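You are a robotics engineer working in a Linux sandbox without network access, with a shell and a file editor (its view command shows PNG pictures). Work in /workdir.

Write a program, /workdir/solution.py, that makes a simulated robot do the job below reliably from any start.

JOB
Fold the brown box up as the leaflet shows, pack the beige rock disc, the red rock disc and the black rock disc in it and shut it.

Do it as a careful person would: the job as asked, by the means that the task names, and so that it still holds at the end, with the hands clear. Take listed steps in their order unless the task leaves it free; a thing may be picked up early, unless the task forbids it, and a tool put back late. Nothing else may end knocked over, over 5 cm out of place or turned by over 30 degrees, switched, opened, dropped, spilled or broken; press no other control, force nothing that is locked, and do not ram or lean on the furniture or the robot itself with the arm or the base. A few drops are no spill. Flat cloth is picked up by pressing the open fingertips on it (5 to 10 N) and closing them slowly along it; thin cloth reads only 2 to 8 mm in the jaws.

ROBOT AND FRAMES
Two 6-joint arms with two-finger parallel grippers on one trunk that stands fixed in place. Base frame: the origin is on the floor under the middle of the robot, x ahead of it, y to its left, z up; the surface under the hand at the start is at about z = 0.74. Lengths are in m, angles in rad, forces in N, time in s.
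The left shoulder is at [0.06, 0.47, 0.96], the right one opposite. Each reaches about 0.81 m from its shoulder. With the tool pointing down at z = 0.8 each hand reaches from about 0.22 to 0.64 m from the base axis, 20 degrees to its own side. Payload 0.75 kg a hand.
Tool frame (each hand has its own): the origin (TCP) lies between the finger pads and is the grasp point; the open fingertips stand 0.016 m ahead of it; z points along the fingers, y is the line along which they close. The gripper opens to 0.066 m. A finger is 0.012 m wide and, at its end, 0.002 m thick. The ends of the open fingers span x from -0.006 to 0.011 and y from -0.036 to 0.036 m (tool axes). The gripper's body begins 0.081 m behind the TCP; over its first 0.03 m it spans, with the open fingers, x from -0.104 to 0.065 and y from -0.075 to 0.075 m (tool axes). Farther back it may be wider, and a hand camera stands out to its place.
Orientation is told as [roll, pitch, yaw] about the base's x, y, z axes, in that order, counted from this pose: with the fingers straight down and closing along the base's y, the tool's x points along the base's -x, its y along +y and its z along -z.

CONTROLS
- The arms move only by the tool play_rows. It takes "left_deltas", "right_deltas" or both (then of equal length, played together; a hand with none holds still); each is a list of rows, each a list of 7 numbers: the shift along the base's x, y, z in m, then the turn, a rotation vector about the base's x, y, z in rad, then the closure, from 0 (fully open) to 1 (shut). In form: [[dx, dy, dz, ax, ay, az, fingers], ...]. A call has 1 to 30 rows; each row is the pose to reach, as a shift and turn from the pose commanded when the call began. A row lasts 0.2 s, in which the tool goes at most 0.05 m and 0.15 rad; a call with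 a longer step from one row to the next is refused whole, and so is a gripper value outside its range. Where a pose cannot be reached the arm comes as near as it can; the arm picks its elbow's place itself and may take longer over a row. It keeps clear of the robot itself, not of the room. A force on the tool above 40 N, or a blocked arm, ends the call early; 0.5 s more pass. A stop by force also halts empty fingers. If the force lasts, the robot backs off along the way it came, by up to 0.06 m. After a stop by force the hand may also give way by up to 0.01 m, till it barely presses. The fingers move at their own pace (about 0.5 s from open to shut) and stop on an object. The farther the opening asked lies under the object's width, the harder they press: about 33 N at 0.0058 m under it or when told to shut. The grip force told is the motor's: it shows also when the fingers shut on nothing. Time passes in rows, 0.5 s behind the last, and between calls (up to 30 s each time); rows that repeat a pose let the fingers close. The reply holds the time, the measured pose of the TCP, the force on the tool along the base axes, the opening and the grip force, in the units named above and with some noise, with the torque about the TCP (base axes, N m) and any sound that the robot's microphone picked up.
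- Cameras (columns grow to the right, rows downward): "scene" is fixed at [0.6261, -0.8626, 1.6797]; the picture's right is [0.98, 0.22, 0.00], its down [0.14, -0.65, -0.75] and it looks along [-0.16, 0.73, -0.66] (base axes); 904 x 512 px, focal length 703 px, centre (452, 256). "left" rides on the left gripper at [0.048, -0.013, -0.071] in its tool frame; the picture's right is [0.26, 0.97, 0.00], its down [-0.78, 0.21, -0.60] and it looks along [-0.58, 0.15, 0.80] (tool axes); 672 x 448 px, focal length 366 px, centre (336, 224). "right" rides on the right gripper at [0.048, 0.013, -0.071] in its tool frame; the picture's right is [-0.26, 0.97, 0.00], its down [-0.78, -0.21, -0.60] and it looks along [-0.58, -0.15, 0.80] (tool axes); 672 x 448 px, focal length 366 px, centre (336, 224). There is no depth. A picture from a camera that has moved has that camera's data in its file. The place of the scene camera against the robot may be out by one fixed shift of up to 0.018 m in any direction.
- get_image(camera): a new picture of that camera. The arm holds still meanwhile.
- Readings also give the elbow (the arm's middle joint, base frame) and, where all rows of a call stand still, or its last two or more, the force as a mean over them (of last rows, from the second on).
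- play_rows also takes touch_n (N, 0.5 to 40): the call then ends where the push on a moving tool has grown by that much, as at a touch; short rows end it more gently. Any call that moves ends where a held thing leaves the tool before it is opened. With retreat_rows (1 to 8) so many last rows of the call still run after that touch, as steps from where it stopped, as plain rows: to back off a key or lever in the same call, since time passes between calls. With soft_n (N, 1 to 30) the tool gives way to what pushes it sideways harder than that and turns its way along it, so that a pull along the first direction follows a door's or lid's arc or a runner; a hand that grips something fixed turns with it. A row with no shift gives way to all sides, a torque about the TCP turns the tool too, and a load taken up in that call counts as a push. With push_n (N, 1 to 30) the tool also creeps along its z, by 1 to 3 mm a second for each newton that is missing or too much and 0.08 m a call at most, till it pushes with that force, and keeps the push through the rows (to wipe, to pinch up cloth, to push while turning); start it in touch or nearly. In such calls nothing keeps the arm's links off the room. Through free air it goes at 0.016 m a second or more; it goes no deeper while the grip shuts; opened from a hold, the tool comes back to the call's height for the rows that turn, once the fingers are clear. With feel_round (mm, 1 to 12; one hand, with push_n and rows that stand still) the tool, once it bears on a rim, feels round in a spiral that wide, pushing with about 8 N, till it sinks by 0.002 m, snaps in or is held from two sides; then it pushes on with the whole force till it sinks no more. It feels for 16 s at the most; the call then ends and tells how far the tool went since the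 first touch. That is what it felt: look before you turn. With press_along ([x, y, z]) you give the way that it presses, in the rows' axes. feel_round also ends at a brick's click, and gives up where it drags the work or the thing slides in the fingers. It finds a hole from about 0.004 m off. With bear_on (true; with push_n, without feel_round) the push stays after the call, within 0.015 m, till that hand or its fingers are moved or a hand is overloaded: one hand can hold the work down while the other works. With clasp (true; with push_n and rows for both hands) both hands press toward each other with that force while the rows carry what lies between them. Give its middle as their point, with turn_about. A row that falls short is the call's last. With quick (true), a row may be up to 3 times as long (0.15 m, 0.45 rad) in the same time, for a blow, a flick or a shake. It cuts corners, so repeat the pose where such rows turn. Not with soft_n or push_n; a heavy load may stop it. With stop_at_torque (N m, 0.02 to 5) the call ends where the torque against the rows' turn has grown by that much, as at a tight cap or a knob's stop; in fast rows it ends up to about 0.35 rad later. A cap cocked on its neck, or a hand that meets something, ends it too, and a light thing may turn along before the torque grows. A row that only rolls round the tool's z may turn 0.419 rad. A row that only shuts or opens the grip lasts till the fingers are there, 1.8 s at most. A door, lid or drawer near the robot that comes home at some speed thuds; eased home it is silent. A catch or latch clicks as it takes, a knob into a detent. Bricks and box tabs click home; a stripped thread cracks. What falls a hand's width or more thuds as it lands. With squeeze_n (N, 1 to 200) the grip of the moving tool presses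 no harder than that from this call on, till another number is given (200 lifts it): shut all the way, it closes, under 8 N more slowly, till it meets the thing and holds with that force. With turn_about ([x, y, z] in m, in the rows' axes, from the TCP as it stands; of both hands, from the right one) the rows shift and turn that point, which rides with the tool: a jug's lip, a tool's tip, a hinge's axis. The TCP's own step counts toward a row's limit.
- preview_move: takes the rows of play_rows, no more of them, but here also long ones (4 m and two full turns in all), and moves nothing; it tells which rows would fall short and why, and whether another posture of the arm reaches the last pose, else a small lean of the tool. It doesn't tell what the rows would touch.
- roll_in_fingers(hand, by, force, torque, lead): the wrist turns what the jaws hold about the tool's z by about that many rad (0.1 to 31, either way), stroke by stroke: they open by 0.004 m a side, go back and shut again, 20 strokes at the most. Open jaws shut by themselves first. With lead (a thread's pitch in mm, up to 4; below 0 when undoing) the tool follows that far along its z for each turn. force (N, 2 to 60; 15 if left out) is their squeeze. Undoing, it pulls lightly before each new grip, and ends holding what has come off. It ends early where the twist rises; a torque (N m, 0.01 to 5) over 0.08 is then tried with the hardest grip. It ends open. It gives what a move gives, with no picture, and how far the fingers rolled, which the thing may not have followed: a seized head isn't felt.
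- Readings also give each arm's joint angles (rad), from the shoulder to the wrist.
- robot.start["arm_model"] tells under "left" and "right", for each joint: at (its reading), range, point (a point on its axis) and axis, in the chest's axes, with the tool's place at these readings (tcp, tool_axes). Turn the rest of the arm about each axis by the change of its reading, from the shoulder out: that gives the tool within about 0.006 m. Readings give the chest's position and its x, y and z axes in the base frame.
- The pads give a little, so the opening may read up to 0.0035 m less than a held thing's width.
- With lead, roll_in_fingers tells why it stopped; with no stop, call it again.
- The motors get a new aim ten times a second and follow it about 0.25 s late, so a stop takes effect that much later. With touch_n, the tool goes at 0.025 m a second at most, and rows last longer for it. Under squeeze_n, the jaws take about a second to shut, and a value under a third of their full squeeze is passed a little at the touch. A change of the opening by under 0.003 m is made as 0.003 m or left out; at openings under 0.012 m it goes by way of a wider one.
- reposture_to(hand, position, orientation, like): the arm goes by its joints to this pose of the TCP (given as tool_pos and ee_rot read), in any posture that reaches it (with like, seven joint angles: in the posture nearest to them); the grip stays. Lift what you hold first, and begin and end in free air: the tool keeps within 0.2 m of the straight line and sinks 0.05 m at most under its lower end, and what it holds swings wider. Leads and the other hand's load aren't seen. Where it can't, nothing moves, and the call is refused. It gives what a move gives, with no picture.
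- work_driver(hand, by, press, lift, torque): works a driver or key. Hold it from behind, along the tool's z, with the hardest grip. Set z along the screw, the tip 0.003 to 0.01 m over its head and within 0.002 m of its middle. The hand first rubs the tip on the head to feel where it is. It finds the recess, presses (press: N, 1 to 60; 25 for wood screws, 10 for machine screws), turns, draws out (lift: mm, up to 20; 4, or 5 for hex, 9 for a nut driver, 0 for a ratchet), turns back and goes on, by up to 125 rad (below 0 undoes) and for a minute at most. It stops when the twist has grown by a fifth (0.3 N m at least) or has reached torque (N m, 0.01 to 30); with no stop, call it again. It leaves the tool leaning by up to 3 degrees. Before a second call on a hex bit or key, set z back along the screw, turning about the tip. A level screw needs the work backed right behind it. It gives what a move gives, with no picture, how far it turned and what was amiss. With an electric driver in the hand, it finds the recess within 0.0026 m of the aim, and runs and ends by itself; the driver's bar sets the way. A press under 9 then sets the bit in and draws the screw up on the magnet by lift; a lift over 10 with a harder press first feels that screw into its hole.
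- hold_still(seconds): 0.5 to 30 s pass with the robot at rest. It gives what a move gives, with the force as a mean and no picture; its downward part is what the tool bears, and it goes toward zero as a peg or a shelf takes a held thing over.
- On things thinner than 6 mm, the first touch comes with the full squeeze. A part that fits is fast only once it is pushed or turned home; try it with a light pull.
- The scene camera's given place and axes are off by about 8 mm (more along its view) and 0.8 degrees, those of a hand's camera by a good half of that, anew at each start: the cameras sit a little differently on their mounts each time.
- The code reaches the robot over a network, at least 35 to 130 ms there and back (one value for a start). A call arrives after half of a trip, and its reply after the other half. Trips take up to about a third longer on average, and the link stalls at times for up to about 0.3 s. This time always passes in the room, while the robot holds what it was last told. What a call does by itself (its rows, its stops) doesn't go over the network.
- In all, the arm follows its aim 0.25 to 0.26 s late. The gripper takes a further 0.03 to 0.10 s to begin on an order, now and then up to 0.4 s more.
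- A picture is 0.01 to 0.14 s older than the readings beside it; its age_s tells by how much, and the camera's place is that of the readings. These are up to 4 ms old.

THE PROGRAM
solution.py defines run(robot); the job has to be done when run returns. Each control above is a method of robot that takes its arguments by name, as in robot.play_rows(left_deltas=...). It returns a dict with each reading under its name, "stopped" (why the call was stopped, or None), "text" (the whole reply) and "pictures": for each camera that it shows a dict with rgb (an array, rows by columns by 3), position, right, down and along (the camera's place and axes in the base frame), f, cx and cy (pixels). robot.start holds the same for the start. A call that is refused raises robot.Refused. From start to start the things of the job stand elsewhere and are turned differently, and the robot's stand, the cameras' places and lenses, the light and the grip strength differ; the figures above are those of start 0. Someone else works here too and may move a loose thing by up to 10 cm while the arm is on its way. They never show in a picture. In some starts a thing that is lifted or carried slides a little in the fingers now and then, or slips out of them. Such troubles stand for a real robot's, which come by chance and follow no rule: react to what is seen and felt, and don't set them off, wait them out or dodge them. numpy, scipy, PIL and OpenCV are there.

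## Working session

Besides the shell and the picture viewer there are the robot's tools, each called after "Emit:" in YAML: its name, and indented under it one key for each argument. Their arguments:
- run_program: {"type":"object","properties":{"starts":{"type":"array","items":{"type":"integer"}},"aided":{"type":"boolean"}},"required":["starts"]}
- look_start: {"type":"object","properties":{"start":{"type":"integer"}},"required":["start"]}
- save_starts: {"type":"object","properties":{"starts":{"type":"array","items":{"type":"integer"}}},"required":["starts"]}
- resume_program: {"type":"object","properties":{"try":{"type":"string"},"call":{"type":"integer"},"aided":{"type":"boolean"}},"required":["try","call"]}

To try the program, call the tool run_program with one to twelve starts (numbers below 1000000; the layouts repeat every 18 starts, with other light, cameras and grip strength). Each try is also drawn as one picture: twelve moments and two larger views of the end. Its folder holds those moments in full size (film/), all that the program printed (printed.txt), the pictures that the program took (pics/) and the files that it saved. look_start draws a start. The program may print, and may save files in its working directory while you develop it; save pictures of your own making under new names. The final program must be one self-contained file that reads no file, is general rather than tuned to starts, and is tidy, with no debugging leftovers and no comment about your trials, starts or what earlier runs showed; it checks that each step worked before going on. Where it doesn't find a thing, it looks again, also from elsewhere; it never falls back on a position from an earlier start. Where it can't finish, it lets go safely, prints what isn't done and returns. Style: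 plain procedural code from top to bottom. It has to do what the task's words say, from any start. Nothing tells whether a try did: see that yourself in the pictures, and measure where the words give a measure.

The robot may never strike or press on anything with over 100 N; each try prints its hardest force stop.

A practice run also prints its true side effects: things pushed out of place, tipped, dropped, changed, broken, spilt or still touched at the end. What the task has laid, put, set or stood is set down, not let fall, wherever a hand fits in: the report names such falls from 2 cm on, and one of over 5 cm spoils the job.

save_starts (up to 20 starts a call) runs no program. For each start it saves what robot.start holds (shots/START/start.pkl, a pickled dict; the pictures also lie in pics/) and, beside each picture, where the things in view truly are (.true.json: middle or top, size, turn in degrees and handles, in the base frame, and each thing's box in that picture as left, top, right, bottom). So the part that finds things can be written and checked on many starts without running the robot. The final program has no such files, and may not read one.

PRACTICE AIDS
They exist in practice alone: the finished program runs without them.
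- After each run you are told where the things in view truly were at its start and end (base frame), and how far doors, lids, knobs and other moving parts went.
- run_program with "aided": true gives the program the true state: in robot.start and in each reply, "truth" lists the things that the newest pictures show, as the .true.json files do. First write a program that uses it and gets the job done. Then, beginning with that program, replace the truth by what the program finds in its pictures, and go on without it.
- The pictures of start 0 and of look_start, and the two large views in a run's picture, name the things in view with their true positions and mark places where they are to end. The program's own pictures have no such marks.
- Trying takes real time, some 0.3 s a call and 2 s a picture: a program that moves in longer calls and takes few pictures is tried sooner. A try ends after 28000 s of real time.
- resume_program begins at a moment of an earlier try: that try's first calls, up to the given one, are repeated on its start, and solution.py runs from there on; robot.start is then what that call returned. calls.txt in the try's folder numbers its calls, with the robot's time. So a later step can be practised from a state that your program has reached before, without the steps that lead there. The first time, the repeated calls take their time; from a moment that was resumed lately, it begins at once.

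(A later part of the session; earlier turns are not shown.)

```bash
cd /workdir; cat src/0_head.py src/4_look.py src/7_pack.py
```

```text
"""Folds the brown mailer box, packs the three rock discs into it and shuts it.

Places on the box are told in its own frame, in mm and degrees: the origin lies on the table under the middle of
the base, X runs to the right side wall and Y toward the lid. A hinge reads 0 when flat and 90 when folded.
Card springs back by about two fifths, so every hinge is bent well past the angle at which it has to stay.
Poses in the base frame are pairs of a position (m) and a rotation matrix.
"""
import re
from itertools import product

import cv2
import numpy as np
from scipy.optimize import least_squares
from scipy.spatial.transform import Rotation

HANDS = ('left', 'right')
OTHER = {'left': 'right', 'right': 'left'}
SIDE = {'left': 1, 'right': -1}
UP = np.array([0., 0., 1.])
TABLE = 0.74
S = {}


class Trouble(Exception):
    """A step did not go as planned."""


def succeeds(title, action, *arguments):
    try:
        action(*arguments)
        return True
    except (Trouble, S['robot'].Refused, np.linalg.LinAlgError) as trouble:
        print(f'Trouble while {title}: {trouble}')
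        return False


# ---------------------------------------------------------------- small geometry

def sin(degrees):
    return np.sin(np.radians(degrees))


def cos(degrees):
    return np.cos(np.radians(degrees))


def unit(v):
    return np.asarray(v, float) / np.linalg.norm(v)


def turn(axis, angle):
    """Rotation by angle (rad) about a unit axis."""
    K = np.array([[0, -axis[2], axis[1]], [axis[2], 0, -axis[0]], [-axis[1], axis[0], 0]])
    return np.eye(3) + np.sin(angle) * K + (1 - np.cos(angle)) * K @ K


def from_rotvec(w):
    return Rotation.from_rotvec(w).as_matrix()


def to_rotvec(R):
    return Rotation.from_matrix(R).as_rotvec()


def axes(z, y):
    """Tool axes with the fingers along z that close along y."""
    z = unit(z)
    y = unit(np.asarray(y, float) - z * np.dot(y, z))
    return np.c_[np.cross(y, z), y, z]


def heading(azimuth):
    return np.array([cos(azimuth), sin(azimuth), 0])


def lean(azimuth, tilt):
    """Direction of fingers that point down, with their tips swung out toward the azimuth."""
    return heading(azimuth) * sin(tilt) - UP * cos(tilt)


def blend(keys, steps):
    """Straight runs through the key rows, in which no column changes by more than its step."""
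    keys = np.array(keys, float)
    rows = [keys[0]]
    for a, b in zip(keys[:-1], keys[1:]):
        n = max(1, int(np.ceil((abs(b - a) / steps).max() - 1e-9)))
        rows += [a + (b - a) * k / n for k in range(1, n + 1)]
    return rows


def between(a, b, step, swing=0.09, least=1):
    """Poses on the straight way from a (left out) to b."""
    d, w = b[0] - a[0], to_rotvec(b[1] @ a[1].T)
    n = int(max(least, np.ceil(np.linalg.norm(d) / step), np.ceil(np.linalg.norm(w) / swing)))
    return [(a[0] + d * k / n, from_rotvec(w * k / n) @ a[1]) for k in range(1, n + 1)]


def shifted(pose, by):
    return pose[0] + by, pose[1]


def angles(x):
    return dict(zip(HINGES, x[3:-6]))


def view(pic, x):
    p, R = camera(pic)
    return (p, R) if pic['name'] == 'scene' else (p + x[-6:-3], from_rotvec(x[-3:]) @ R)


def refine(pics, x, prior, spread, reaches):
    """Fits the box to pictures. x holds its place, its hinges' angles and a small shift and turn of the hand's camera."""
    def residuals(x):
        frames = folded(angles(x))
        return np.concatenate([misfit(pic, view(pic, x), x[:3], frames, match) for pic, match in zip(pics, matches)]) / 2

    for reach in reaches:
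        matches = [matched(pic, view(pic, x), x[:3], angles(x), reach) for pic in pics]
        x, information, _ = descend(residuals, x, prior, spread, 0.15 * reach + 0.1, 2)
    return x, np.sqrt(np.diag(np.linalg.inv(information + np.diag(spread ** -2.))))


def measure(pics, place, before, expected):
    """Finds the box near a place; some hinges have been worked on, and lie between their former and expected angles.

    Returns the share of its edges that agree with the pictures, its place, its folds and their doubts.
    """
    def votes(x):
        return np.hstack([agreement(pic, view(pic, x), x[:3], angles(x)) for pic in pics])

    def scan(x, k, low, high):
        return max((np.r_[x[:k], angle, x[k + 1:]] for angle in np.arange(low, high, 2.)),
                   key=lambda x: votes(x)[1].sum() - 0.15 * abs(x[k] - prior[k]))

    prior = np.r_[place, [expected.get(name, before[name]) for name in HINGES], np.zeros(6)]
    spread = np.r_[0.02, 0.02, 0.1, [10 if name in expected else 2 if name in S['loose'] else 0.01 for name in HINGES],
                   [0.0015] * 3, [0.005] * 3]
    x, _ = refine(pics, prior, prior, spread, (14, 8, 4))
    for k, name in enumerate(HINGES, 3):
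        if name in expected:
            x = scan(x, k, min(before[name], prior[k]) - 16, max(before[name], prior[k]) + 17)
            prior[k] = x[k]
    x, doubt = refine(pics, x, prior, spread, (6, 4, 2))
    for k, name in enumerate(HINGES, 3):
        panel, vote = votes(x)
        against = (vote[panel == NAMES.index(name)] < -0.5).sum()
        if name in S['loose'] and against > 5 and votes(other := scan(x, k, -30, 110))[1].sum() > vote.sum() + against:
            prior[k], spread[k] = other[k], 10
            x, doubt = refine(pics, other, prior, spread, (4, 2))
    vote = votes(x)[1]
    return vote.clip(0).sum() / (abs(vote).sum() + 10), x[:3], angles(x), angles(doubt)


def picture(name):
    shot = call('get_image', camera=name)['pictures'][name]
    return prepared(dict(shot, joints=None if name == 'scene' else joints(name)), name)


def vantage(hand, point, distance, yaw, roll, pitch):
    """Pose from which a hand's camera looks at a point."""
    R = from_rotvec(UP * yaw) @ Rotation.from_euler('xy', [roll, pitch]).as_matrix() @ DOWN
    sight = unit([-0.422, 0.112 * SIDE[hand], 0.921])
    return point - R @ (sight * distance + [0.048, -0.013 * SIDE[hand], -0.071]), R


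def card_points():
    return carried(EDGES[:, 0], EDGES[:, 1:4], folded(S['folds']))


def box_height():
    return card_points()[:, 2].max()


def clearance(poses, behind=0.05):
    """The least free space (mm) between the box and those parts of a hand that lie so far behind its fingertips."""
    card, balls = card_points(), BALLS[BALLS[:, 2] > behind]
    return min((np.linalg.norm(to_box(on_hand(pose, balls))[:, None] - card, axis=2) - balls[:, 3:] * 1e3).min()
               for pose in poses)


def overlook(hand, point, distance):
    """Takes a hand's camera to where it sees a point from above, if there is a way."""
    poses = [vantage(hand, point, distance, yaw, 0, pitch) for yaw in np.arange(-3, 3, 0.4) for pitch in (0, 0.2, 0.43)]
    for pose in sorted(poses, key=lambda pose: abs(inverse(hand, pose)[0] - joints(hand)).max() + pose[1][2, 2]):
        if room(hand, pose) > 1 and min(room(hand, p) for p in reachable_route(hand, pose, box_height() + 40)) > 0.3:
            return travel(hand, pose, OPEN, box_height() + 40)


def look(expected={}, free=True, others=()):
    """Measures the box anew. If that leaves doubts, and the left hand is free, looks again from elsewhere.

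    expected holds the angles that the last piece of work should have left; others are what else may have come of it.
    """
    def best(*starts):
        guesses = [(S['folds'], expected)] + [({**S['folds'], **other}, other) for other in others]
        return max((measure(pics, start, *guess) for start in starts for guess in guesses), key=lambda found: found[0])

    for attempt in range(bool(others), 3 if free else 1):
        if attempt == 1:
            overlook('left', from_box([0, 0.7 * max(box_height() - 50, 0), 0]), 0.22 + 0.0008 * box_height())
        if attempt == 2:
            park('left')
        pics = [picture('scene'), picture('left')]
        found = best(S['place'])
        if found[0] < 0.9:
            place = search_box(pics[0], np.degrees(S['place'][2]) + np.arange(-48, 49, 3))[1]
            found = max(found, best(found[1], place), key=lambda found: found[0])
        fit, place, folds, doubt = found
        if fit > 0.85 and (attempt or all(doubt[name] < 2.5 for name in expected if name not in ('front', 'top', 'inner'))):
            break
    if fit < 0.7:
        raise Trouble('the box cannot be made out')
    above_table = {wall: max(folds[wall], 0) for wall in ('left', 'right', 'front', 'back')}
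    S['place'], S['folds'] = place, {**folds, **above_table}


# ---------------------------------------------------------------- seeing the table and the discs

# For each piece of work: the panels that lie flat then, and where the box has to be for both arms to reach all of it.
# That is where a x + b y + c yaw + d > 0 (mm, degrees) for each of its (a, b, c, d); the sum is about the mm to spare.
WORK = {'first side': (NAMES, [(1, 0, -2.2, -412), (-0.66, 0.74, 0, 255), (0.6, -0.8, 0.6, -65), (1, 0, 0, -324)]),
        'ears': (NAMES, [(0.12, -0.23, 2.5, 103), (-0.66, 0.74, -0.39, 148), (1, -0.05, 0.16, -342),
                         (-0.71, 0.53, 1.2, 238), (0, 0, -2.6, -26), (0, -1, 0, 250)]),
        'front': ([name for name in NAMES if name not in HANDS and 'ear' not in name],
                  [(0.53, -0.03, 2.2, -91), (-0.47, -0.59, -1.72, 166), (0, 1, 0, -38), (0, 0, -2.6, -42)]),
        'lid': (['base', 'back', 'lid'],
                [(-0.42, -0.85, -0.8, 234), (-0.54, 0.28, 2.08, 224), (0.78, 0.62, -0.18, -285), (0, 0, -2.6, -42)])}
PLACE_UNITS = np.array([1e3, 1e3, 180 / np.pi])


def hulls(mask, least):
    """Fills out the patches of a map that are larger than so many cells."""
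    filled = np.zeros(mask.shape, np.uint8)
    patches = cv2.morphologyEx(mask.astype(np.uint8), cv2.MORPH_OPEN, np.ones((3, 3)))
    for contour in cv2.findContours(patches, cv2.RETR_EXTERNAL, cv2.CHAIN_APPROX_SIMPLE)[0]:
        if cv2.contourArea(contour) > least:
            cv2.fillPoly(filled, [cv2.convexHull(contour)], 1)
    return filled


def depth(mask):
    """How far (mm) each cell lies inside a mask; below 0 outside."""
    inside, outside = (cv2.distanceTransform(m, cv2.DIST_L2, 5) for m in (mask, 1 - mask))
    return (inside - outside) * MAP_CELL * 1e3


def map_table(pic):
    """Brings the maps of the table's top and of the other things on it up to date."""
    table, card, bright = (from_above(pic, pic[k]) for k in ('table', 'card', 'bright'))
    S['top'] = S['top'] | hulls((table > 0.5) | footprint(['base'], S['place']), 3000)
    S['things'] = hulls((table < 0.5) & ((S['things'] > 0) | (depth(S['top']) > 10) & (card < 0.5) & (bright > 0.9)), 100)


def spare(work, places, disc=None):
    """By how many mm places for a piece of work are in reach, on the table and clear of other things.

    Round a disc that is to be taken there has to be room for the fingers.
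    """
    def least(field, names):
        x, y = EDGES[np.isin(EDGES[:, 0], [NAMES.index(name) for name in names])][::2, 1:3].T * 1e-3
        c, s = np.cos(places[:, 2:]), np.sin(places[:, 2:])
        spots = np.dstack([places[:, :1] + c * x - s * y, places[:, 1:2] + s * x + c * y])
        return sample(field, (spots - MAP_CORNER)[..., ::-1] / MAP_CELL).min(1)

    (flat, bounds), places = WORK[work], np.atleast_2d(places)
    reach = (np.c_[places * PLACE_UNITS, np.ones(len(places))] @ np.transpose(bounds)).min(1)
    things = S['things'].copy()
    if disc is not None:
        things[np.linalg.norm(np.moveaxis(np.indices(MAP_SIZE), 0, -1) * MAP_CELL + MAP_CORNER - disc[:2], axis=2) < 0.042] = 1
    return np.min([reach, least(depth(S['top']), ['base']) + 25, least(-depth(things), flat) - 3], 0)


def has_handle():
    return max(S['folds'][side] for side in HANDS) > 50


def work_place(work, disc=None):
    """The best place for a piece of work; the present one if it will do."""
    map_table(picture('scene'))
    places = np.vstack([S['place'], np.mgrid[290:411:5, 45:236:5, -40:-17:2].reshape(3, -1).T / PLACE_UNITS])
    if not has_handle():
        places[:, 2] = places[0, 2]
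    margin, way = spare(work, places, disc), np.linalg.norm((places - places[0]) * [1e3, 1e3, 150], axis=1)
    return places[np.argmax(np.minimum(margin, 24) - 0.02 * way + 14 * (way == 0))]


def disc_likeness(pic, mask):
    """For each place on the table, how well a disc that stood there would explain a picture's mask (1 at best)."""
    lettering = cv2.getStructuringElement(cv2.MORPH_ELLIPSE, (11, 11))
    levels = [cv2.morphologyEx(from_above(pic, mask, height, 2), cv2.MORPH_CLOSE, lettering) for height in (0.004, 0.022)]
    radius = np.hypot(*(np.indices((31, 31)) - 15)) * 2
    inside, around = radius < 21, (radius > 21) & (radius < 29)
    return cv2.filter2D(np.minimum(*levels), -1, inside / inside.sum() - around / around.sum())


def spot_disc(pic, colour):
    """The middle of the foot of a disc of that colour; None if the picture shows none.

    Card in the shade may pass for beige, so the box is searched only from near, and only for a disc that has been lifted.
    A poor likeness will do where the disc is thought to be; it takes a better one where it has been sought in vain.
    """
    near, box = pic['name'] != 'scene', silhouette(pic, camera(pic), S['place'], folded(S['folds'])) > 0
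    red, warm, bright = (cv2.GaussianBlur(pic[k], (0, 0), 1.5 if near else 0.3) for k in ('red', 'warm', 'bright'))
    yellow = warm - 0.4 * red
    masks = {'beige': [(red > 0.05) & (red + warm > 0.35) & (yellow > limit + 0.08 * box) for limit in (0, 0.04)],
             'red': [(red > limit) & (yellow < -0.06) for limit in (0.3, 0.45)],
             'black': [(red - warm > 0.1) & (red + warm < 0.25) & (bright < limit) for limit in (0.6, 0.8, 1, 1.25)]}[colour]
    score = np.max([disc_likeness(pic, mask if near and colour in S['lifted'] else mask & ~box) for mask in masks], 0)
    cells = np.moveaxis(np.indices(score.shape), 0, -1) * MAP_CELL / 2 + MAP_CORNER

    def around(point, radius):
        return np.linalg.norm(cells - point[:2], axis=2) < radius

    if colour in S['discs']:
        score += 0.18 * around(S['discs'][colour], 0.04)
    score -= 0.08 * sum(around(foot, 0.02) for name, foot in S['in vain'] if name == colour)
    score *= cv2.resize(S['top'], None, fx=2, fy=2) * around(JOINT_POINTS[1] * [1, -1, 1], 0.8)
    if score.max() < 0.72 - 0.03 * S['tries']:
        return None
    peak = (score > score.max() - 0.08) & around(cells[score == score.max()][0], 0.01)
    return np.r_[cells[peak].mean(0), TABLE + 0.004]


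# ---------------------------------------------------------------- packing and shutting

DISCS = ('beige', 'red', 'black')
LOOKOUTS = ((0.58, -0.2), (0.56, -0.03), (0.43, -0.1), (0.43, -0.27), (0.55, -0.36), (0.68, -0.15), (0.3, -0.15), (0.52, 0.1))
SEATS = np.array([(-48, 22), (-32, 29), (48, 22), (0, 12), (4, -15), (55, -12), (-55, -12)])


def on_disc(foot, azimuth, tilt, s, up=0):
    """Pose in which the jaws take a disc low down by its rim, or so many mm above that."""
    R = axes(lean(azimuth, tilt), s * heading(azimuth + 90))
    return foot + (UP * (3 + 4 * sin(tilt) + up) + heading(azimuth) * 6 * sin(tilt) / cos(tilt)) * 1e-3 - R @ TIP, R


def in_box(foot):
    return (abs(to_box(foot)[:2]) < [96, 61]).all()


def disc_pictures():
    """Pictures into the box, by the scene camera with the right arm here and there, and from all over the table."""
    if S['lifted']:
        overlook('right', from_box([0, 0, 0]), 0.3)
        yield picture('right')
    yield picture('scene')
    park('right')
    yield picture('scene')
    for spot in LOOKOUTS:
        overlook('right', np.r_[spot, TABLE], 0.3 - 0.01 * S['tries'])
        yield picture('right')


def find_disc(colour):
    """Looks until a disc shows, and notes the others that do. If it does not show, it is where it was last seen or put."""
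    sought = {name for name in DISCS if name == colour or name not in S['discs'] or not in_box(S['discs'][name])}
    for pic in disc_pictures():
        feet = {name: foot for name in sought if (foot := spot_disc(pic, name)) is not None}
        S['discs'].update(feet)
        if colour in feet:
            break
    if colour not in S['discs']:
        raise Trouble(f'the {colour} disc is not to be seen')
    return S['discs'][colour]


def pack_disc(colour, distance):
    """Looks at a disc again from a distance, takes it and sets it down in the box.

    If the box cannot be reached, the disc is put back. Whenever it fails, the disc's place is no longer known.
    """
    def taking(tilt, s, azimuth, veer, up=0):
        return on_disc(foot, outward + veer, tilt, s, up)

    def laying(tilt, s, azimuth, veer, up=0):
        return on_disc(from_box([*seat, CARD]), np.degrees(S['place'][2]) + azimuth, tilt, s, up)

    def viewing(*way):
        return shifted(taking(*way, 5), -distance * taking(*way)[1][:, 2])

    def to_others(points, radii, enough):
        return min([enough] + [(np.linalg.norm(points - other, axis=-1) - radii).min() for other in others])

    def cost(tilt, s, azimuth, veer):
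        free = to_others(on_hand(taking(tilt, s, azimuth, veer), BALLS) - UP * 0.009, BALLS[:, 3], 0.03)
        off_box = min(clearance([taking(tilt, s, azimuth, veer)], 0), 10)
        return 0.02 * tilt + 0.005 * abs(azimuth - 90) + 0.01 * abs(veer) - 100 * free - 0.1 * off_box

    def held():
        return 36 < opening('right') < 45

    def deliver():
        drive({'right': route('right', laying(*way, 55), 80)})
        learn('right', 0.5 * joint_error('right'))
        if held():
            look(free=False)
            move('right', laying(*way, 55))
            move('right', laying(*way, -1), 7)
        if held():
            S['discs'][colour] = from_box([*seat, CARD])

    foot, others = S['discs'][colour], [other for name, other in S['discs'].items() if name != colour]
    outward = np.degrees(np.arctan2(foot[1] + JOINT_POINTS[1, 1], foot[0] - JOINT_POINTS[1, 0]))
    seat = max(SEATS, key=lambda seat: (to_others(from_box([*seat, CARD]), 0, 0.046), from_box([*seat, 0])[0] > DECK + 0.1))
    way = choose('right', product(range(15, 51, 5), (1, -1), (90, 100, 110), range(-60, 61, 20)),
                 lambda *way: [viewing(*way), taking(*way), taking(*way, 70), laying(*way, 70), laying(*way)], cost)
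    travel('right', viewing(*way), 64, 85)
    seen = spot_disc(picture('right'), colour)
    del S['discs'][colour]
    if seen is None or np.linalg.norm(seen - foot) > 0.025:
        S['in vain'].append((colour, foot))
        return park('right')
    foot = seen
    move('right', taking(*way, 25))
    move('right', taking(*way), 10)
    grip('right', 28)
    if held():
        S['lifted'].add(colour)
        if not succeeds('carrying a disc', deliver) and held():
            take_stock('right')
            drive({'right': route('right', taking(*way, 20), 80)})
            move('right', taking(*way), 7)
    lift('right', max(75 - tip('right')[2], 0), min(opening('right') + 9, OPEN))
    if colour not in S['discs']:
        park('right')
        look()


def pack():
    S['in vain'] = []
    for colour in DISCS:
        distances = [0.055, 0.055, 0.07, 0.085, 0.06, 0.1]
        while not in_box(foot := find_disc(colour)):
            if not distances:
                raise Trouble(f'the {colour} disc cannot be packed')
            if spare('lid', S['place'], foot)[0] < -5:
                settle('lid', foot)
            park('left')
            pack_disc(colour, distances.pop(0))


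def on_lid(s, back, lid, tilt, short, off=0):
    """Pose with the fingertips on the outside of the lid, so many mm short of its front edge."""
    R, t = folded({'back': back, 'lid': lid})['lid']
    point = R @ [-25, 218 - short, -HALF - off] + t + np.array([0, cos(tilt), sin(tilt)]) * np.clip((180 - back - lid) / 5, 0, 4)
    return at(point, axes(lean(90, tilt), [s, 0, 0]))


def reach_lid(keys):
    """Brings the left hand behind the lid and takes that along the keys; returns which way round the hand is."""
    keys = blend(keys, [3, 3, 3, 5, 3])
    s, = choose('left', [(1,), (-1,)], lambda s: [on_lid(s, *key) for key in keys[::2]],
                lambda s: 0.5 * (box_axes()[:, 1] @ on_lid(s, *keys[-1])[1][:, 0] > 0))
    travel('left', shifted(on_lid(s, *keys[0]), box_axes() @ [0, 0.04, 0.02]), 50, 150)
    move('left', on_lid(s, *keys[0]))
    drive({'left': [on_lid(s, *key) for key in keys]})
    return s


def tuck_flap():
    """The left hand draws the lid over; the right holds the box, then turns the flap in so that it passes the rim.

    The left hand first pushes near the hinge: that stands the back wall up, so that the wings clear the back ears.
    """
    def at_rim(s, y, z, tilt=25):
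        return at([45, y, z], axes(lean(90, tilt), [s, 0, 0]))

    r, = choose('right', [(1,), (-1,)], lambda s: [at_rim(s, -55, z, 35) for z in (47, 77)],
                lambda s: 0.5 * (at_rim(s, -55, 47, 35)[1][2, 0] > 0))
    travel('right', at_rim(r, -55, 59, 35), 50, 80)
    trim('right')
    press('right', at_rim(r, -55, 47, 35), 10)
    if S['tries'] and S['folds']['flap'] < 40:
        roll_flap(130)
    back, lid = S['folds']['back'], S['folds']['lid']
    bent = np.clip(lid + 8, 36, 56)
    s = reach_lid([(back, lid, -40, 30, 12), (max(back, 33), max(lid, 36), -40, 30, 3), (max(back, 55), bent, -40, 108, 1),
                   (90, bent, -40, 111, 0), (90, bent, -40, 108, -2), (90, max(bent, 46), -30, 55, 0),
                   (90, 56, -25, 22, 0), (90, 56, -25, 22, 0)])
    if np.linalg.norm(tool('left')[0] - S['aim']['left'][0]) > 0.013:
        raise Trouble('the wings do not pass the side walls')
    drive({'right': [S['aim']['right']] * 2 + [at_rim(r, *key) for key in ((-60, 53, 34), (-72, 57, 33), (-84, 60, 30))]})
    drive({'left': [row(on_lid(s, 90, *key), None, 1) for key in blend([(56, -25, 22), (61, -40, 24), (61, -40, 24)], 2)],
           'right': [at_rim(r, -84, 60, tilt) for tilt in (29, 28, 27, 26, 25)]})
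    learn('right', 0.5 * joint_error('right'))
    way_in = blend([(-84, 60), (-66, 57)] + [(-49.5 + min(S['tries'], 2), 52)] * 4, 3)
    drive({'right': [row(at_rim(r, *key), None, np.array([0, 4, 0])) for key in way_in]})
    drive({'left': [row(on_lid(s, 90, angle, -40, short), None, np.array([0, -1.5, -3]))
                    for angle, short in blend([(61, 24), (69, 20), (77, 20), (77, 20)], 2)]})
    drive({'right': [at_rim(r, y, 52) for y in (-52, -54, -56, -56)]})
    if tool('left')[0][2] > S['aim']['left'][0][2] + 0.0035:
        raise Trouble('the flap does not pass the rim')
    drive({'right': [at_rim(r, *key) for key in ((-59, 54), (-66, 56), (-80, 62), (-100, 85))]})
    return s


def shut():
    if spare('lid', S['place'])[0] < -5:
        settle('lid')
    park('left')
    back, lid = S['folds']['back'], S['folds']['lid']
    s = tuck_flap() if back + lid < 150 else reach_lid([(back, lid, -40, 22, 12), (90, 77, -40, 22, 0)])
    drive({'left': [row(on_lid(s, 90, a, -40, 22), None, 5) for a in (79, 81, 83, 85, 87, 90, 90, 90)]})
    lift('left')
    for hand in HANDS:
        park(hand)
    wait(5)
    S['folds'].update(LID_STAGES[-1])
    look(others=LID_STAGES)
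    park('left')
    if S['folds']['back'] + S['folds']['lid'] < 171:
        raise Trouble('the lid did not stay shut')


# ---------------------------------------------------------------- the job

def find_blank():
    """Looks for the flat blank with the scene camera, then with the left hand's: there first, then over the table.

    Its outline is nearly the same both ways round; its front is the end that lies toward the robot.
    """
    yaws = range(-134, 46, 2)
    for place in [search_box(picture('scene'), yaws)[1], *np.array([(0.35, 0.15, 0), (0.5, 0.3, 0), (0.45, -0.05, 0)])]:
        S['place'] = place
        overlook('left', from_box([0, 40, 0]), 0.4)
        fit, S['place'] = search_box(picture('left'), yaws)
        if fit > 0.45:
            return
    raise Trouble('the blank is not to be seen')


def survey():
    """Finds the flat blank, and uses it as a pattern to calibrate the arms and cameras."""
    for hand in HANDS:
        park(hand)
    find_blank()
    pics, chance = [], np.random.default_rng(S['tries'])
    for hand in HANDS:
        views = 0
        for _ in range(2000):
            pose = vantage(hand, from_box([0, chance.uniform(0, 100), 0]), chance.uniform(0.2, 0.32),
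                           chance.uniform(-1.2, 1.2) + 0.55 - 0.35 * SIDE[hand], chance.uniform(-0.6, 0.6),
                           chance.uniform(-0.4, 0.7))
            ends = pose[0] - np.outer([0, 0.15], pose[1][:, 2])
            if pose[0][2] < TABLE + 0.08 or ends[:, 0].min() < 0.27 or to_box(ends)[:, 1].max() > 150:
                continue
            if min(min(room(hand, p) for p in between(S['aim'][hand], pose, 0.03)), room(hand, pose)) < 1:
                continue
            move(hand, pose, 35)
            learn(hand, 0.35 * joint_error(hand))
            pics.append(picture(hand))
            views += 1
            if views == 7:
                break
        park(hand)
    pics.append(picture('scene'))
    calibrate(pics)
    for hand in HANDS:
        S['aim'][hand] = forward(hand, inverse(hand, S['aim'][hand])[0] + S['calibration'][hand][:6])[:2]
        S['bent'][hand] = inverse(hand, S['aim'][hand])[0]
    map_table(pics[-1])


def let_go(hand):
    take_stock(hand)
    gripping = S['reading'][hand + '_finger_force'] > 2 or opening(hand) < 20
    drive({hand: [row(S['aim'][hand], min(opening(hand) + 16 * gripping, OPEN))] * 3}, 200)


def back_out(hand, ahead):
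    take_stock(hand)
    pose = S['aim'][hand]
    if pose[0][2] < TABLE + 0.2:
        move(hand, shifted(pose, [ahead, 0, ahead] - 0.06 * pose[1][:, 2]))
    park(hand)


def withdraw():
    """Lets go of everything and takes both hands up and away."""
    wait(0.5)
    for hand in HANDS:
        succeeds('letting go', let_go, hand)
    for hand in HANDS:
        for ahead in (0, 0.02, 0.04):
            if succeeds('backing out', back_out, hand, ahead):
                break


def begin(robot):
    S.clear()
    S.update(robot=robot, reading=robot.start, clicks=0, tries=0, green={}, folds=dict.fromkeys(HINGES, 0.), adrift=set(),
             place=np.array([0.35, 0.1, 0]), top=np.zeros(MAP_SIZE, np.uint8), things=np.zeros(MAP_SIZE, np.uint8),
             discs={}, lifted=set(), aim={}, bent={}, command={},
             calibration={'left': np.zeros(12), 'right': np.zeros(12), 'scene': np.zeros(6)},
             width=dict.fromkeys(HANDS, OPEN), bias=dict.fromkeys(HANDS, np.zeros(6)), sense=dict.fromkeys(HANDS, np.zeros(6)))
    lose_commands()
    for hand in HANDS:
        take_stock(hand)


# The steps, each with the hinges that it may move and the states in which it may leave them if it is broken off.
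SIDE_HINGES = [name for name in HINGES if name in HANDS or 'ear' in name]
LID_HINGES = ['back', 'lid', 'flap', 'left wing', 'right wing']
FRONT_STAGES = [{'front': a, 'top': b, 'inner': c} for a, b, c in ((30, 0, 0), (52, 35, 65), (89, 70, 107))]
BACK_STAGES = [{'back': a, 'lid': b} for a, b in ((20, 0), (45, 0), (43, 25))]
LID_STAGES = [{'back': a, 'lid': b, 'flap': c} for a, b, c in ((45, 30, 62), (55, 50, 62), (85, 68, 62), (88, 91, 87))]
STEPS = (('finding the blank', survey, [], []),
         ('folding the sides', fold_sides, SIDE_HINGES, []),
         ('folding the ears', fold_ears, SIDE_HINGES, []),
         ('folding the front wall', fold_front, SIDE_HINGES + ['front'], FRONT_STAGES),
         ('folding the back wall', fold_back, LID_HINGES, BACK_STAGES),
         ('folding the wings and the flap', fold_lid, LID_HINGES, []),
         ('packing the discs', pack, LID_HINGES, []),
         ('shutting the box', shut, LID_HINGES, LID_STAGES))


def take_up(step, loose, stages):
    S['loose'] = loose
    if loose:
        look(free=S['tries'] > 0, others=stages if S['tries'] else [])
    step()


def run(robot):
    begin(robot)
    for index, (title, *step) in enumerate(STEPS):
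        for tries in range(6):
            S['tries'] = tries
            if succeeds(title, take_up, *step):
                break
            withdraw()
        else:
            print('Not done: ' + ', '.join(undone[0] for undone in STEPS[index:]))
            return
    print('The box is folded, packed and shut.')
```

```bash
cd /workdir; cat src/5_move.py; sed -n 1,200p src/6_fold.py
```

```text
# ---------------------------------------------------------------- moving

def call(name, **arguments):
    reply = getattr(S['robot'], name)(**arguments)
    if name != 'get_image':
        S['reading'] = reply
        S['clicks'] += ''.join(re.findall('heard:.*', reply['text'])).count('click')
    return reply


def row(pose, width=None, push=None, finger=0.):
    """A pose with the jaws' opening (mm) and a push (N; downward, or a vector in the box frame) of a fingertip."""
    return pose[0], pose[1], width, -UP * push if np.isscalar(push) else push, finger


def command_for(hand, pose, push=None, finger=0.):
    """What to command so that the soft, sticking joints really take a pose and push there."""
    q, limit = inverse(hand, pose)
    if limit < 0 or abs(q - inverse(hand, S['aim'][hand])[0]).max() > 1.2:
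        raise Trouble(f'a pose is out of the {hand} arm\'s reach')
    bent = q.copy()
    if push is not None:
        p, R, points, directions = forward(hand, q)
        bent += np.cross(directions, p + R @ (TIP + [0, finger * 1e-3, 0]) - points) @ box_axes() @ push / STIFFNESS
    S['sense'][hand] = np.clip(S['sense'][hand] + (bent - S['bent'][hand]) / 0.003, -1, 1)
    S['bent'][hand], S['aim'][hand] = bent, pose
    return forward(hand, bent - S['calibration'][hand][:6] - sag(hand, q) + S['bias'][hand] + FRICTION * S['sense'][hand])[:2]


def take_stock(hand):
    """Plans on from where the hand is."""
    S['aim'][hand], S['bent'][hand] = tool(hand), joints(hand) + S['calibration'][hand][:6]


def lose_commands():
    """Any stop sets the commanded poses of both hands to where they are."""
    for hand in HANDS:
        S['command'][hand] = forward(hand, joints(hand) - sag(hand, joints(hand)))[:2]
        S['adrift'].add(hand)


def closure(hand):
    return float(np.clip(1 - S['width'][hand] / OPEN, 0, 1))


def anchor(hand):
    """After a stop the commanded pose is known only roughly; this sets it anew. The hand has to be in free air."""
    p, R = S['command'][hand]
    call('reposture_to', hand=hand, position=p.tolist(), orientation=Rotation.from_matrix(R @ DOWN).as_euler('xyz').tolist(),
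         like=np.insert(inverse(hand, (p, R))[0], 2, 0).tolist())
    S['adrift'].discard(hand)


def drive(paths, squeeze=None):
    """Plays a list of poses or rows for each hand, together."""
    plan, options = [{} for _ in range(max(map(len, paths.values())))], {'squeeze_n': squeeze} if squeeze else {}
    for hand, path in paths.items():
        for k, goals in enumerate(plan):
            p, R, width, push, finger = (*path[min(k, len(path) - 1)], None, None, 0.)[:5]
            S['width'][hand] = S['width'][hand] if width is None else width
            goals[hand] = command_for(hand, (p, R), push, finger), closure(hand)
    while plan:
        rows, reached, last = {hand: [] for hand in plan[0]}, [], dict(S['command'])
        for k, goals in enumerate(plan):
            n = max(len(between(last[hand], goals[hand][0], 0.048, 0.145)) for hand in rows)
            reached += [k] * (n - 1) + [k + 1]
            for hand, (goal, fingers) in goals.items():
                rows[hand] += [(pose, fingers) for pose in between(last[hand], goal, 1, 10, n)]
                last[hand] = goal
        reply = call('play_rows', **options, **{hand + '_deltas': [
            [*(p - S['command'][hand][0]).tolist(), *to_rotvec(R @ S['command'][hand][1].T).tolist(), fingers]
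            for (p, R), fingers in rows[hand][:30]] for hand in rows})
        options, played = {}, min(len(reached), 30)
        if reply['stopped']:
            kept = {hand: (S['command'][hand], closure(hand)) for hand in HANDS}
            lose_commands()
            if 'left the tool' not in reply['stopped']:
                raise Trouble(reply['stopped'])
            played = int(re.search(r'row (\d+)', reply['stopped']).group(1))
            plan = [{**kept, **goals} for goals in plan[reached[played - 1]:] or plan[-1:] * 2]
        elif 'out of reach' in reply['text']:
            lose_commands()
            raise Trouble('an arm fell short')
        else:
            S['command'].update({hand: rows[hand][played - 1][0] for hand in rows})
            plan = plan[reached[played - 1]:]


def move(hand, pose, step=12, width=None):
    """Goes straight to a pose, so many mm in a row."""
    drive({hand: [row(p, width) for p in between(S['aim'][hand], pose, step * 1e-3) + [pose]]})


def raised(pose, high):
    return np.r_[pose[0][:2], max(pose[0][2], TABLE + high * 1e-3)], pose[1]


def route(hand, pose, high):
    """The way to a pose: up to a height (mm), across as the joints go, and down."""
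    a, b = raised(S['aim'][hand], high), raised(pose, high)
    qa, qb = inverse(hand, a)[0], inverse(hand, b)[0]
    n = int(max(np.linalg.norm(b[0] - a[0]) / 0.04, abs(qb - qa).max() / 0.14)) + 1
    across = [raised(forward(hand, qa + (qb - qa) * k / n)[:2], (a[0][2] + (b[0][2] - a[0][2]) * k / n - TABLE) * 1e3)
              for k in range(1, n)]
    return between(S['aim'][hand], a, 0.03) + across + [b] + between(b, pose, 0.025) + [pose]


def reachable_route(hand, pose, high):
    """The way to a pose, lowered where the arm would not reach so high."""
    return max((route(hand, pose, max(high - less, min(high, 100))) for less in range(0, 101, 20)),
               key=lambda path: min(0.03, *(inverse(hand, p)[1] for p in path)))


def joint_error(hand):
    return np.clip(inverse(hand, S['aim'][hand])[0] - S['calibration'][hand][:6] - joints(hand), -0.02, 0.02)


def learn(hand, error):
    S['bias'][hand] = np.clip(S['bias'][hand] + error, -0.018, 0.018)


def travel(hand, pose, width=None, high=90):
    """Takes the empty hand to a pose in free air, and learns from how well it got there."""
    if hand in S['adrift']:
        move(hand, raised(S['aim'][hand], high), 25)
        anchor(hand)
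    learn(hand, -0.3 * S['bias'][hand])
    drive({hand: [row(p, width if k > 2 else None) for k, p in enumerate(reachable_route(hand, pose, high))]}, 200)
    learn(hand, 0.5 * joint_error(hand))


def trim(hand):
    """Takes out what is left of the error of a hand that touches nothing."""
    for _ in range(3):
        if np.linalg.norm(tool(hand)[0] - S['aim'][hand][0]) < 0.0012:
            break
        error, sense = joint_error(hand), S['sense'][hand]
        S['sense'][hand] = np.where(abs(error) > 0.002, np.sign(error), sense)
        learn(hand, 0.7 * np.where(S['sense'][hand] * sense > 0, error, 0.5 * error))
        drive({hand: [S['aim'][hand]] * 2})


def choose(hand, options, poses, cost=lambda *option: 0):
    """The option whose poses leave the arm the most room."""
    rated = []
    for option in options:
        path = poses(*option)
        q = np.array([inverse(hand, pose)[0] for pose in path])
        least = min(min(room(hand, pose) for pose in path), 1) - 2 * (abs(np.diff(q, axis=0)) > 2).any()
        if least >= 0:
            rated.append((3 * least - cost(*option) - 0.05 * abs(q[:, 5]).max(), option))
    if not rated:
        raise Trouble(f'the {hand} arm has no room to work here')
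    return max(rated)[1]


def press(hand, pose, force, finger=0.):
    drive({hand: between(S['aim'][hand], pose, 0.004) + [row(pose, None, force * k, finger) for k in (0.3, 0.6, 1, 1)]})


def grip(hand, force):
    """Shuts the jaws where they are; returns what they read."""
    drive({hand: [row(S['aim'][hand], 0)] * 4}, force)
    return opening(hand)


def lift(hand, by=80, width=None):
    """Stops pushing, opens the jaws if a width is given, and goes up."""
    pose = S['aim'][hand]
    release = [pose] * 2 + [row(pose, width)] * (0 if width is None else 3)
    drive({hand: release + between(pose, shifted(pose, UP * by * 1e-3), 0.016)})


def park(hand):
    """Takes an empty hand away from the box."""
    if S['aim'][hand][0][2] < TABLE + 0.05:
        lift(hand)
    if np.linalg.norm(S['aim'][hand][0] - PARK[hand][0]) > 0.03 or hand in S['adrift']:
        travel(hand, PARK[hand], OPEN, box_height() + 45)


def wait(seconds):
    call('hold_still', seconds=seconds)


# ---------------------------------------------------------------- holding and shifting the box

def astride(point, outward, tilt, finger, s, psi):
    """Pose with a fingertip on a point and the jaws closing in the upright plane along outward.

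    The hand leans inward by tilt and sideways by psi; s tells which finger is the outer one.
    """
    outward = np.array(outward, float)
    across = outward * cos(tilt) + UP * sin(tilt)
    return at(point, turn(across, np.radians(psi)) @ axes(outward * sin(tilt) - UP * cos(tilt), s * across), s * finger)


def at_side(side, out, y, z, tilt, finger, s, psi):
    """The same across a side wall's hinge, so far outside it."""
    return astride([-SIDE[side] * (96.5 + out), y, z], [-SIDE[side], 0, 0], tilt, finger, s, psi)


def either_way(leans):
    return [(s, psi) for s in (1, -1) for psi in leans]


def swung(pose, y, angle):
    """A pose turned about the line along X that lies on the table at y."""
    Q, point = turn(box_axes()[:, 0], np.radians(angle)), from_box([0, y, 0])
    return point + Q @ (pose[0] - point), Q @ pose[1]


def riding(pose, place):
    """The poses of a hand that takes the box along to another place."""
    n = int(np.linalg.norm((place - S['place']) * [1, 1, 0.15]) / 0.008) + 2
    stops = [S['place'] + (place - S['place']) * k for k in np.linspace(0, 1, n)]
    return [(from_box(to_box(pose[0]), stop), box_axes(stop) @ box_axes().T @ pose[1]) for stop in stops]


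def hold(hand, point, leans, width, force):
    """Holds the card down on the table with both fingertips, leaning by the first (azimuth, tilt) that leaves room."""
    def pose(s, k, up=0):
        return at([*point, CARD + up], axes(lean(*leans[k]), s * heading(leans[k][0] + 90)))

    way = choose(hand, either_way(range(len(leans))), lambda s, k: [pose(s, k), pose(s, k, 50)], lambda s, k: 0.2 * k)
    travel(hand, pose(*way, 12), width, 75)
    trim(hand)
    press(hand, pose(*way), force)


def carry(place):
    """Takes a standing side wall with the left hand and slides the box to a place; the hand keeps hold."""
    def pose(side, s, psi, r=21):
        angle = S['folds'][side]
        return at_side(side, r * cos(angle), 0, HALF + 1 + r * sin(angle), angle - 90, 0, s, psi)

    high = max(box_height() + 35, 90)
    way = choose('left', [(side, *way) for side in HANDS if S['folds'][side] > 50 for way in either_way(range(-30, 31, 10))],
                 lambda *way: [raised(pose(*way, 60), high - 40), pose(*way, 60)] + riding(pose(*way), place)[::2],
                 lambda side, s, psi: 0.02 * abs(psi) + (side == 'right') + 0.2 * max(15 - clearance([pose(side, s, psi)]), 0))
    travel('left', pose(*way, 60), 30, high)
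    move('left', pose(*way))
    if not 0.8 < grip('left', 30) < 9:
        raise Trouble('the side wall is not in the jaws')
    path = riding(pose(*way), place)
    drive({'left': path + path[-1:]})
    S['place'] = place


def drag(place):
    """Slides the flat blank to a place, with the left hand's fingertips pressed on its base. That cannot turn it."""
    def pose(azimuth, tilt, s, up=0):
        return at([0, 30, CARD + up], axes(lean(azimuth, tilt), s * heading(azimuth + 90)))

    way = choose('left', [(azimuth, tilt, s) for azimuth in range(0, 360, 45) for tilt in (0, 20) for s in (1, -1)],
                 lambda *way: [pose(*way, 50)] + riding(pose(*way), place)[::3], lambda azimuth, tilt, s: 0.02 * tilt)
    travel('left', pose(*way, 12), OPEN)
    trim('left')
    press('left', pose(*way), 14)
    path, push = riding(pose(*way), place), 14 * (0.4 * unit(to_box(from_box([0, 0, 0], place))) - UP)
    drive({'left': [row(stop, None, push) for stop in path + path[-1:]] + [row(path[-1], None, 10)] * 2})
    S['place'] = place


def holding(hand):
    return tip(hand)[2] < 20


def settle(work, disc=None):
    """Brings the box to where the arms can do a piece of work."""
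    for _ in range(3):
        place = work_place(work, disc)
        if np.allclose(place, S['place']):
            return
        park('right')
        if has_handle():
            carry(place)
            lift('left', 70, 30)
        else:
            drag(place)
            lift('left', 70)
        look()


def pin_corner():
    """Sees to it that the right hand holds the flat blank where the left can raise its left side."""
    if not holding('right') or spare('first side', S['place'])[0] < 0:
        settle('first side')
    if not holding('right'):
        hold('right', (100, -75), [(140, 30), (120, 30), (100, 35), (140, 20), (120, 20), (105, 45)], 44, 14)


def pin_blank():
    """Sees to it that the right hand holds the blank where the left can work on it."""
    if not holding('right') or spare('ears', S['place'])[0] < 0:
        settle('ears')
    if not holding('right'):
        park('left')
        hold('right', (15, -125), [(115, 48)], 50, 12)


# ---------------------------------------------------------------- side walls and ears

SIDE_HEIGHT = 43.3
# At the left, near the shoulder, the joints' friction adds much to the reading that the force stop goes by.
BITE_PUSH = {'left': (18, 18, 16), 'right': (19, 24, 24)}


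def side_edge(angle):
    """The outer corner of a side wall's edge: how far outside its hinge, and how high over the base."""
    return np.array([SIDE_HEIGHT * cos(angle) + HALF * sin(angle), SIDE_HEIGHT * sin(angle) - HALF * cos(angle) - HALF])


def biting(side, tilt, width, s, psi, up=0):
    """Pose with the inner fingertip on the base, so placed that the open jaws span the side wall's edge."""
    inside = min(61 - side_edge(S['folds'][side])[0], 47)
    return at_side(side, -inside - 1, 0, CARD + 3 * abs(sin(psi)) + up, tilt, -width / 2 - 1 - (tilt > 0), s, psi)


def bite_stroke(start, inside):
    """Wall angle, lean and opening along a bite. The edge clings to the outer pad; a steep wall is then pushed over."""
    stroke, height = [], max(side_edge(start)[1], 0)
    for angle in np.arange(start, 140, 0.5):
        edge = side_edge(angle) + [inside, 0]
        tilt = np.degrees(np.arctan2(edge[1], edge[0]) - np.arcsin(min(1, height / np.linalg.norm(edge))))
        if start > 36:
            tilt = np.clip(tilt, 37 * (angle - start) / (105 - start), 37)
        if tilt > 37:
            break
        width = edge @ [cos(tilt), sin(tilt)] if angle < 90 + tilt else (
            (inside * sin(angle) + HALF * cos(angle) + HALF) / sin(angle - tilt))
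        stroke.append((angle, tilt, width))
    keys = stroke[:1]
    for key in stroke[1:-1]:
        if key[1] - keys[-1][1] > min(2.6, 0.8 + 0.4 * len(keys)) or keys[-1][2] - key[2] > 1.5:
            keys.append(key)
    return keys + stroke[-1:]


def bite_side(side, harder):
    """With one fingertip standing on the base, the other pad takes the wall's edge and rocks it further up.

    At a flat wall both fingertips rub as the jaws close, so they close harder then, and the arm pushes inward as well.
    harder (N) is added to the squeeze.
    """
    start = S['folds'][side]
    flat, steep, reach = start < 6, start > 36, side_edge(start)[0]
    pushes = np.array(BITE_PUSH[side]) - 1.5 * min(S['tries'], 3) * (side == 'left')
    first, load, span = -3 if flat else 1, pushes[0] - 3 * flat, min(61, 47 + reach)

    def rocked(tilt, width, jaws, force, inward=0):
        return row(biting(side, tilt, min(width, OPEN), s, psi), min(jaws, OPEN), np.array([SIDE[side] * inward, 0, -force]),
                   -s * width / 2)

    s, psi = choose('left', either_way(range(-25, 26, 5)), lambda *way: [biting(side, t, 60, *way) for t in (-3, 12, 24, 37)],
                    lambda s, psi: 0.03 * abs(psi))
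    travel('left', biting(side, first, OPEN, s, psi, 10 + side_edge(start)[1]), OPEN, 70)
    trim('left')
    press('left', biting(side, first, OPEN, s, psi), load, -s * OPEN / 2)
    jaws = span - (15 if flat else 8)
    drive({'left': [rocked(first, span, jaws, load)] * 6}, 13 + harder if flat else 5 + harder / 2)
    stroke = bite_stroke(start, span - reach + np.clip(opening('left') - span + (1.5 if flat else 0.7), -5, 4))
    keys = [(tilt, width, min(jaws, width - 4) if flat else width - (1.5 if steep else 6),
             np.interp(tilt, [0, 20, 37], pushes), flat * np.interp(tilt, [8, 20], [4 + harder / 2, 0]))
            for _, tilt, width in stroke]
    onset = np.linspace((first, span, jaws, load, 0), keys[0], 4)[1:]
    drive({'left': [rocked(*key) for key in [*onset, *keys, keys[-1], keys[-1]]]}, 11 if steep else None)
    rest, slack = 0.58 * (stroke[-1][0] - 12), np.clip(opening('left') - stroke[-1][2], -6, 3) + 2
    back = [(tilt, width + slack) for angle, tilt, width in stroke[::-1] if angle > rest - 4][::2]
    drive({'left': [rocked(*keys[-1][:3], 7)] * 2 + [rocked(tilt, width, width, 7) for tilt, width in back]
           + [rocked(back[-1][0], width, width, 4) for width in back[-1][1] + np.array([4, 8, 12])]})
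    lift('left', 60)
    look({side: rest})


def stand_side(side, pin):
    misses = 0
    for _ in range(10):
        start = S['folds'][side]
        if start > 58:
            return
        pin()
        bite_side(side, (0, 6, 3, 8)[misses % 4])
        misses = misses + 1 if S['folds'][side] < start + 3 else 0
    raise Trouble(f'the {side} side does not come up')
```

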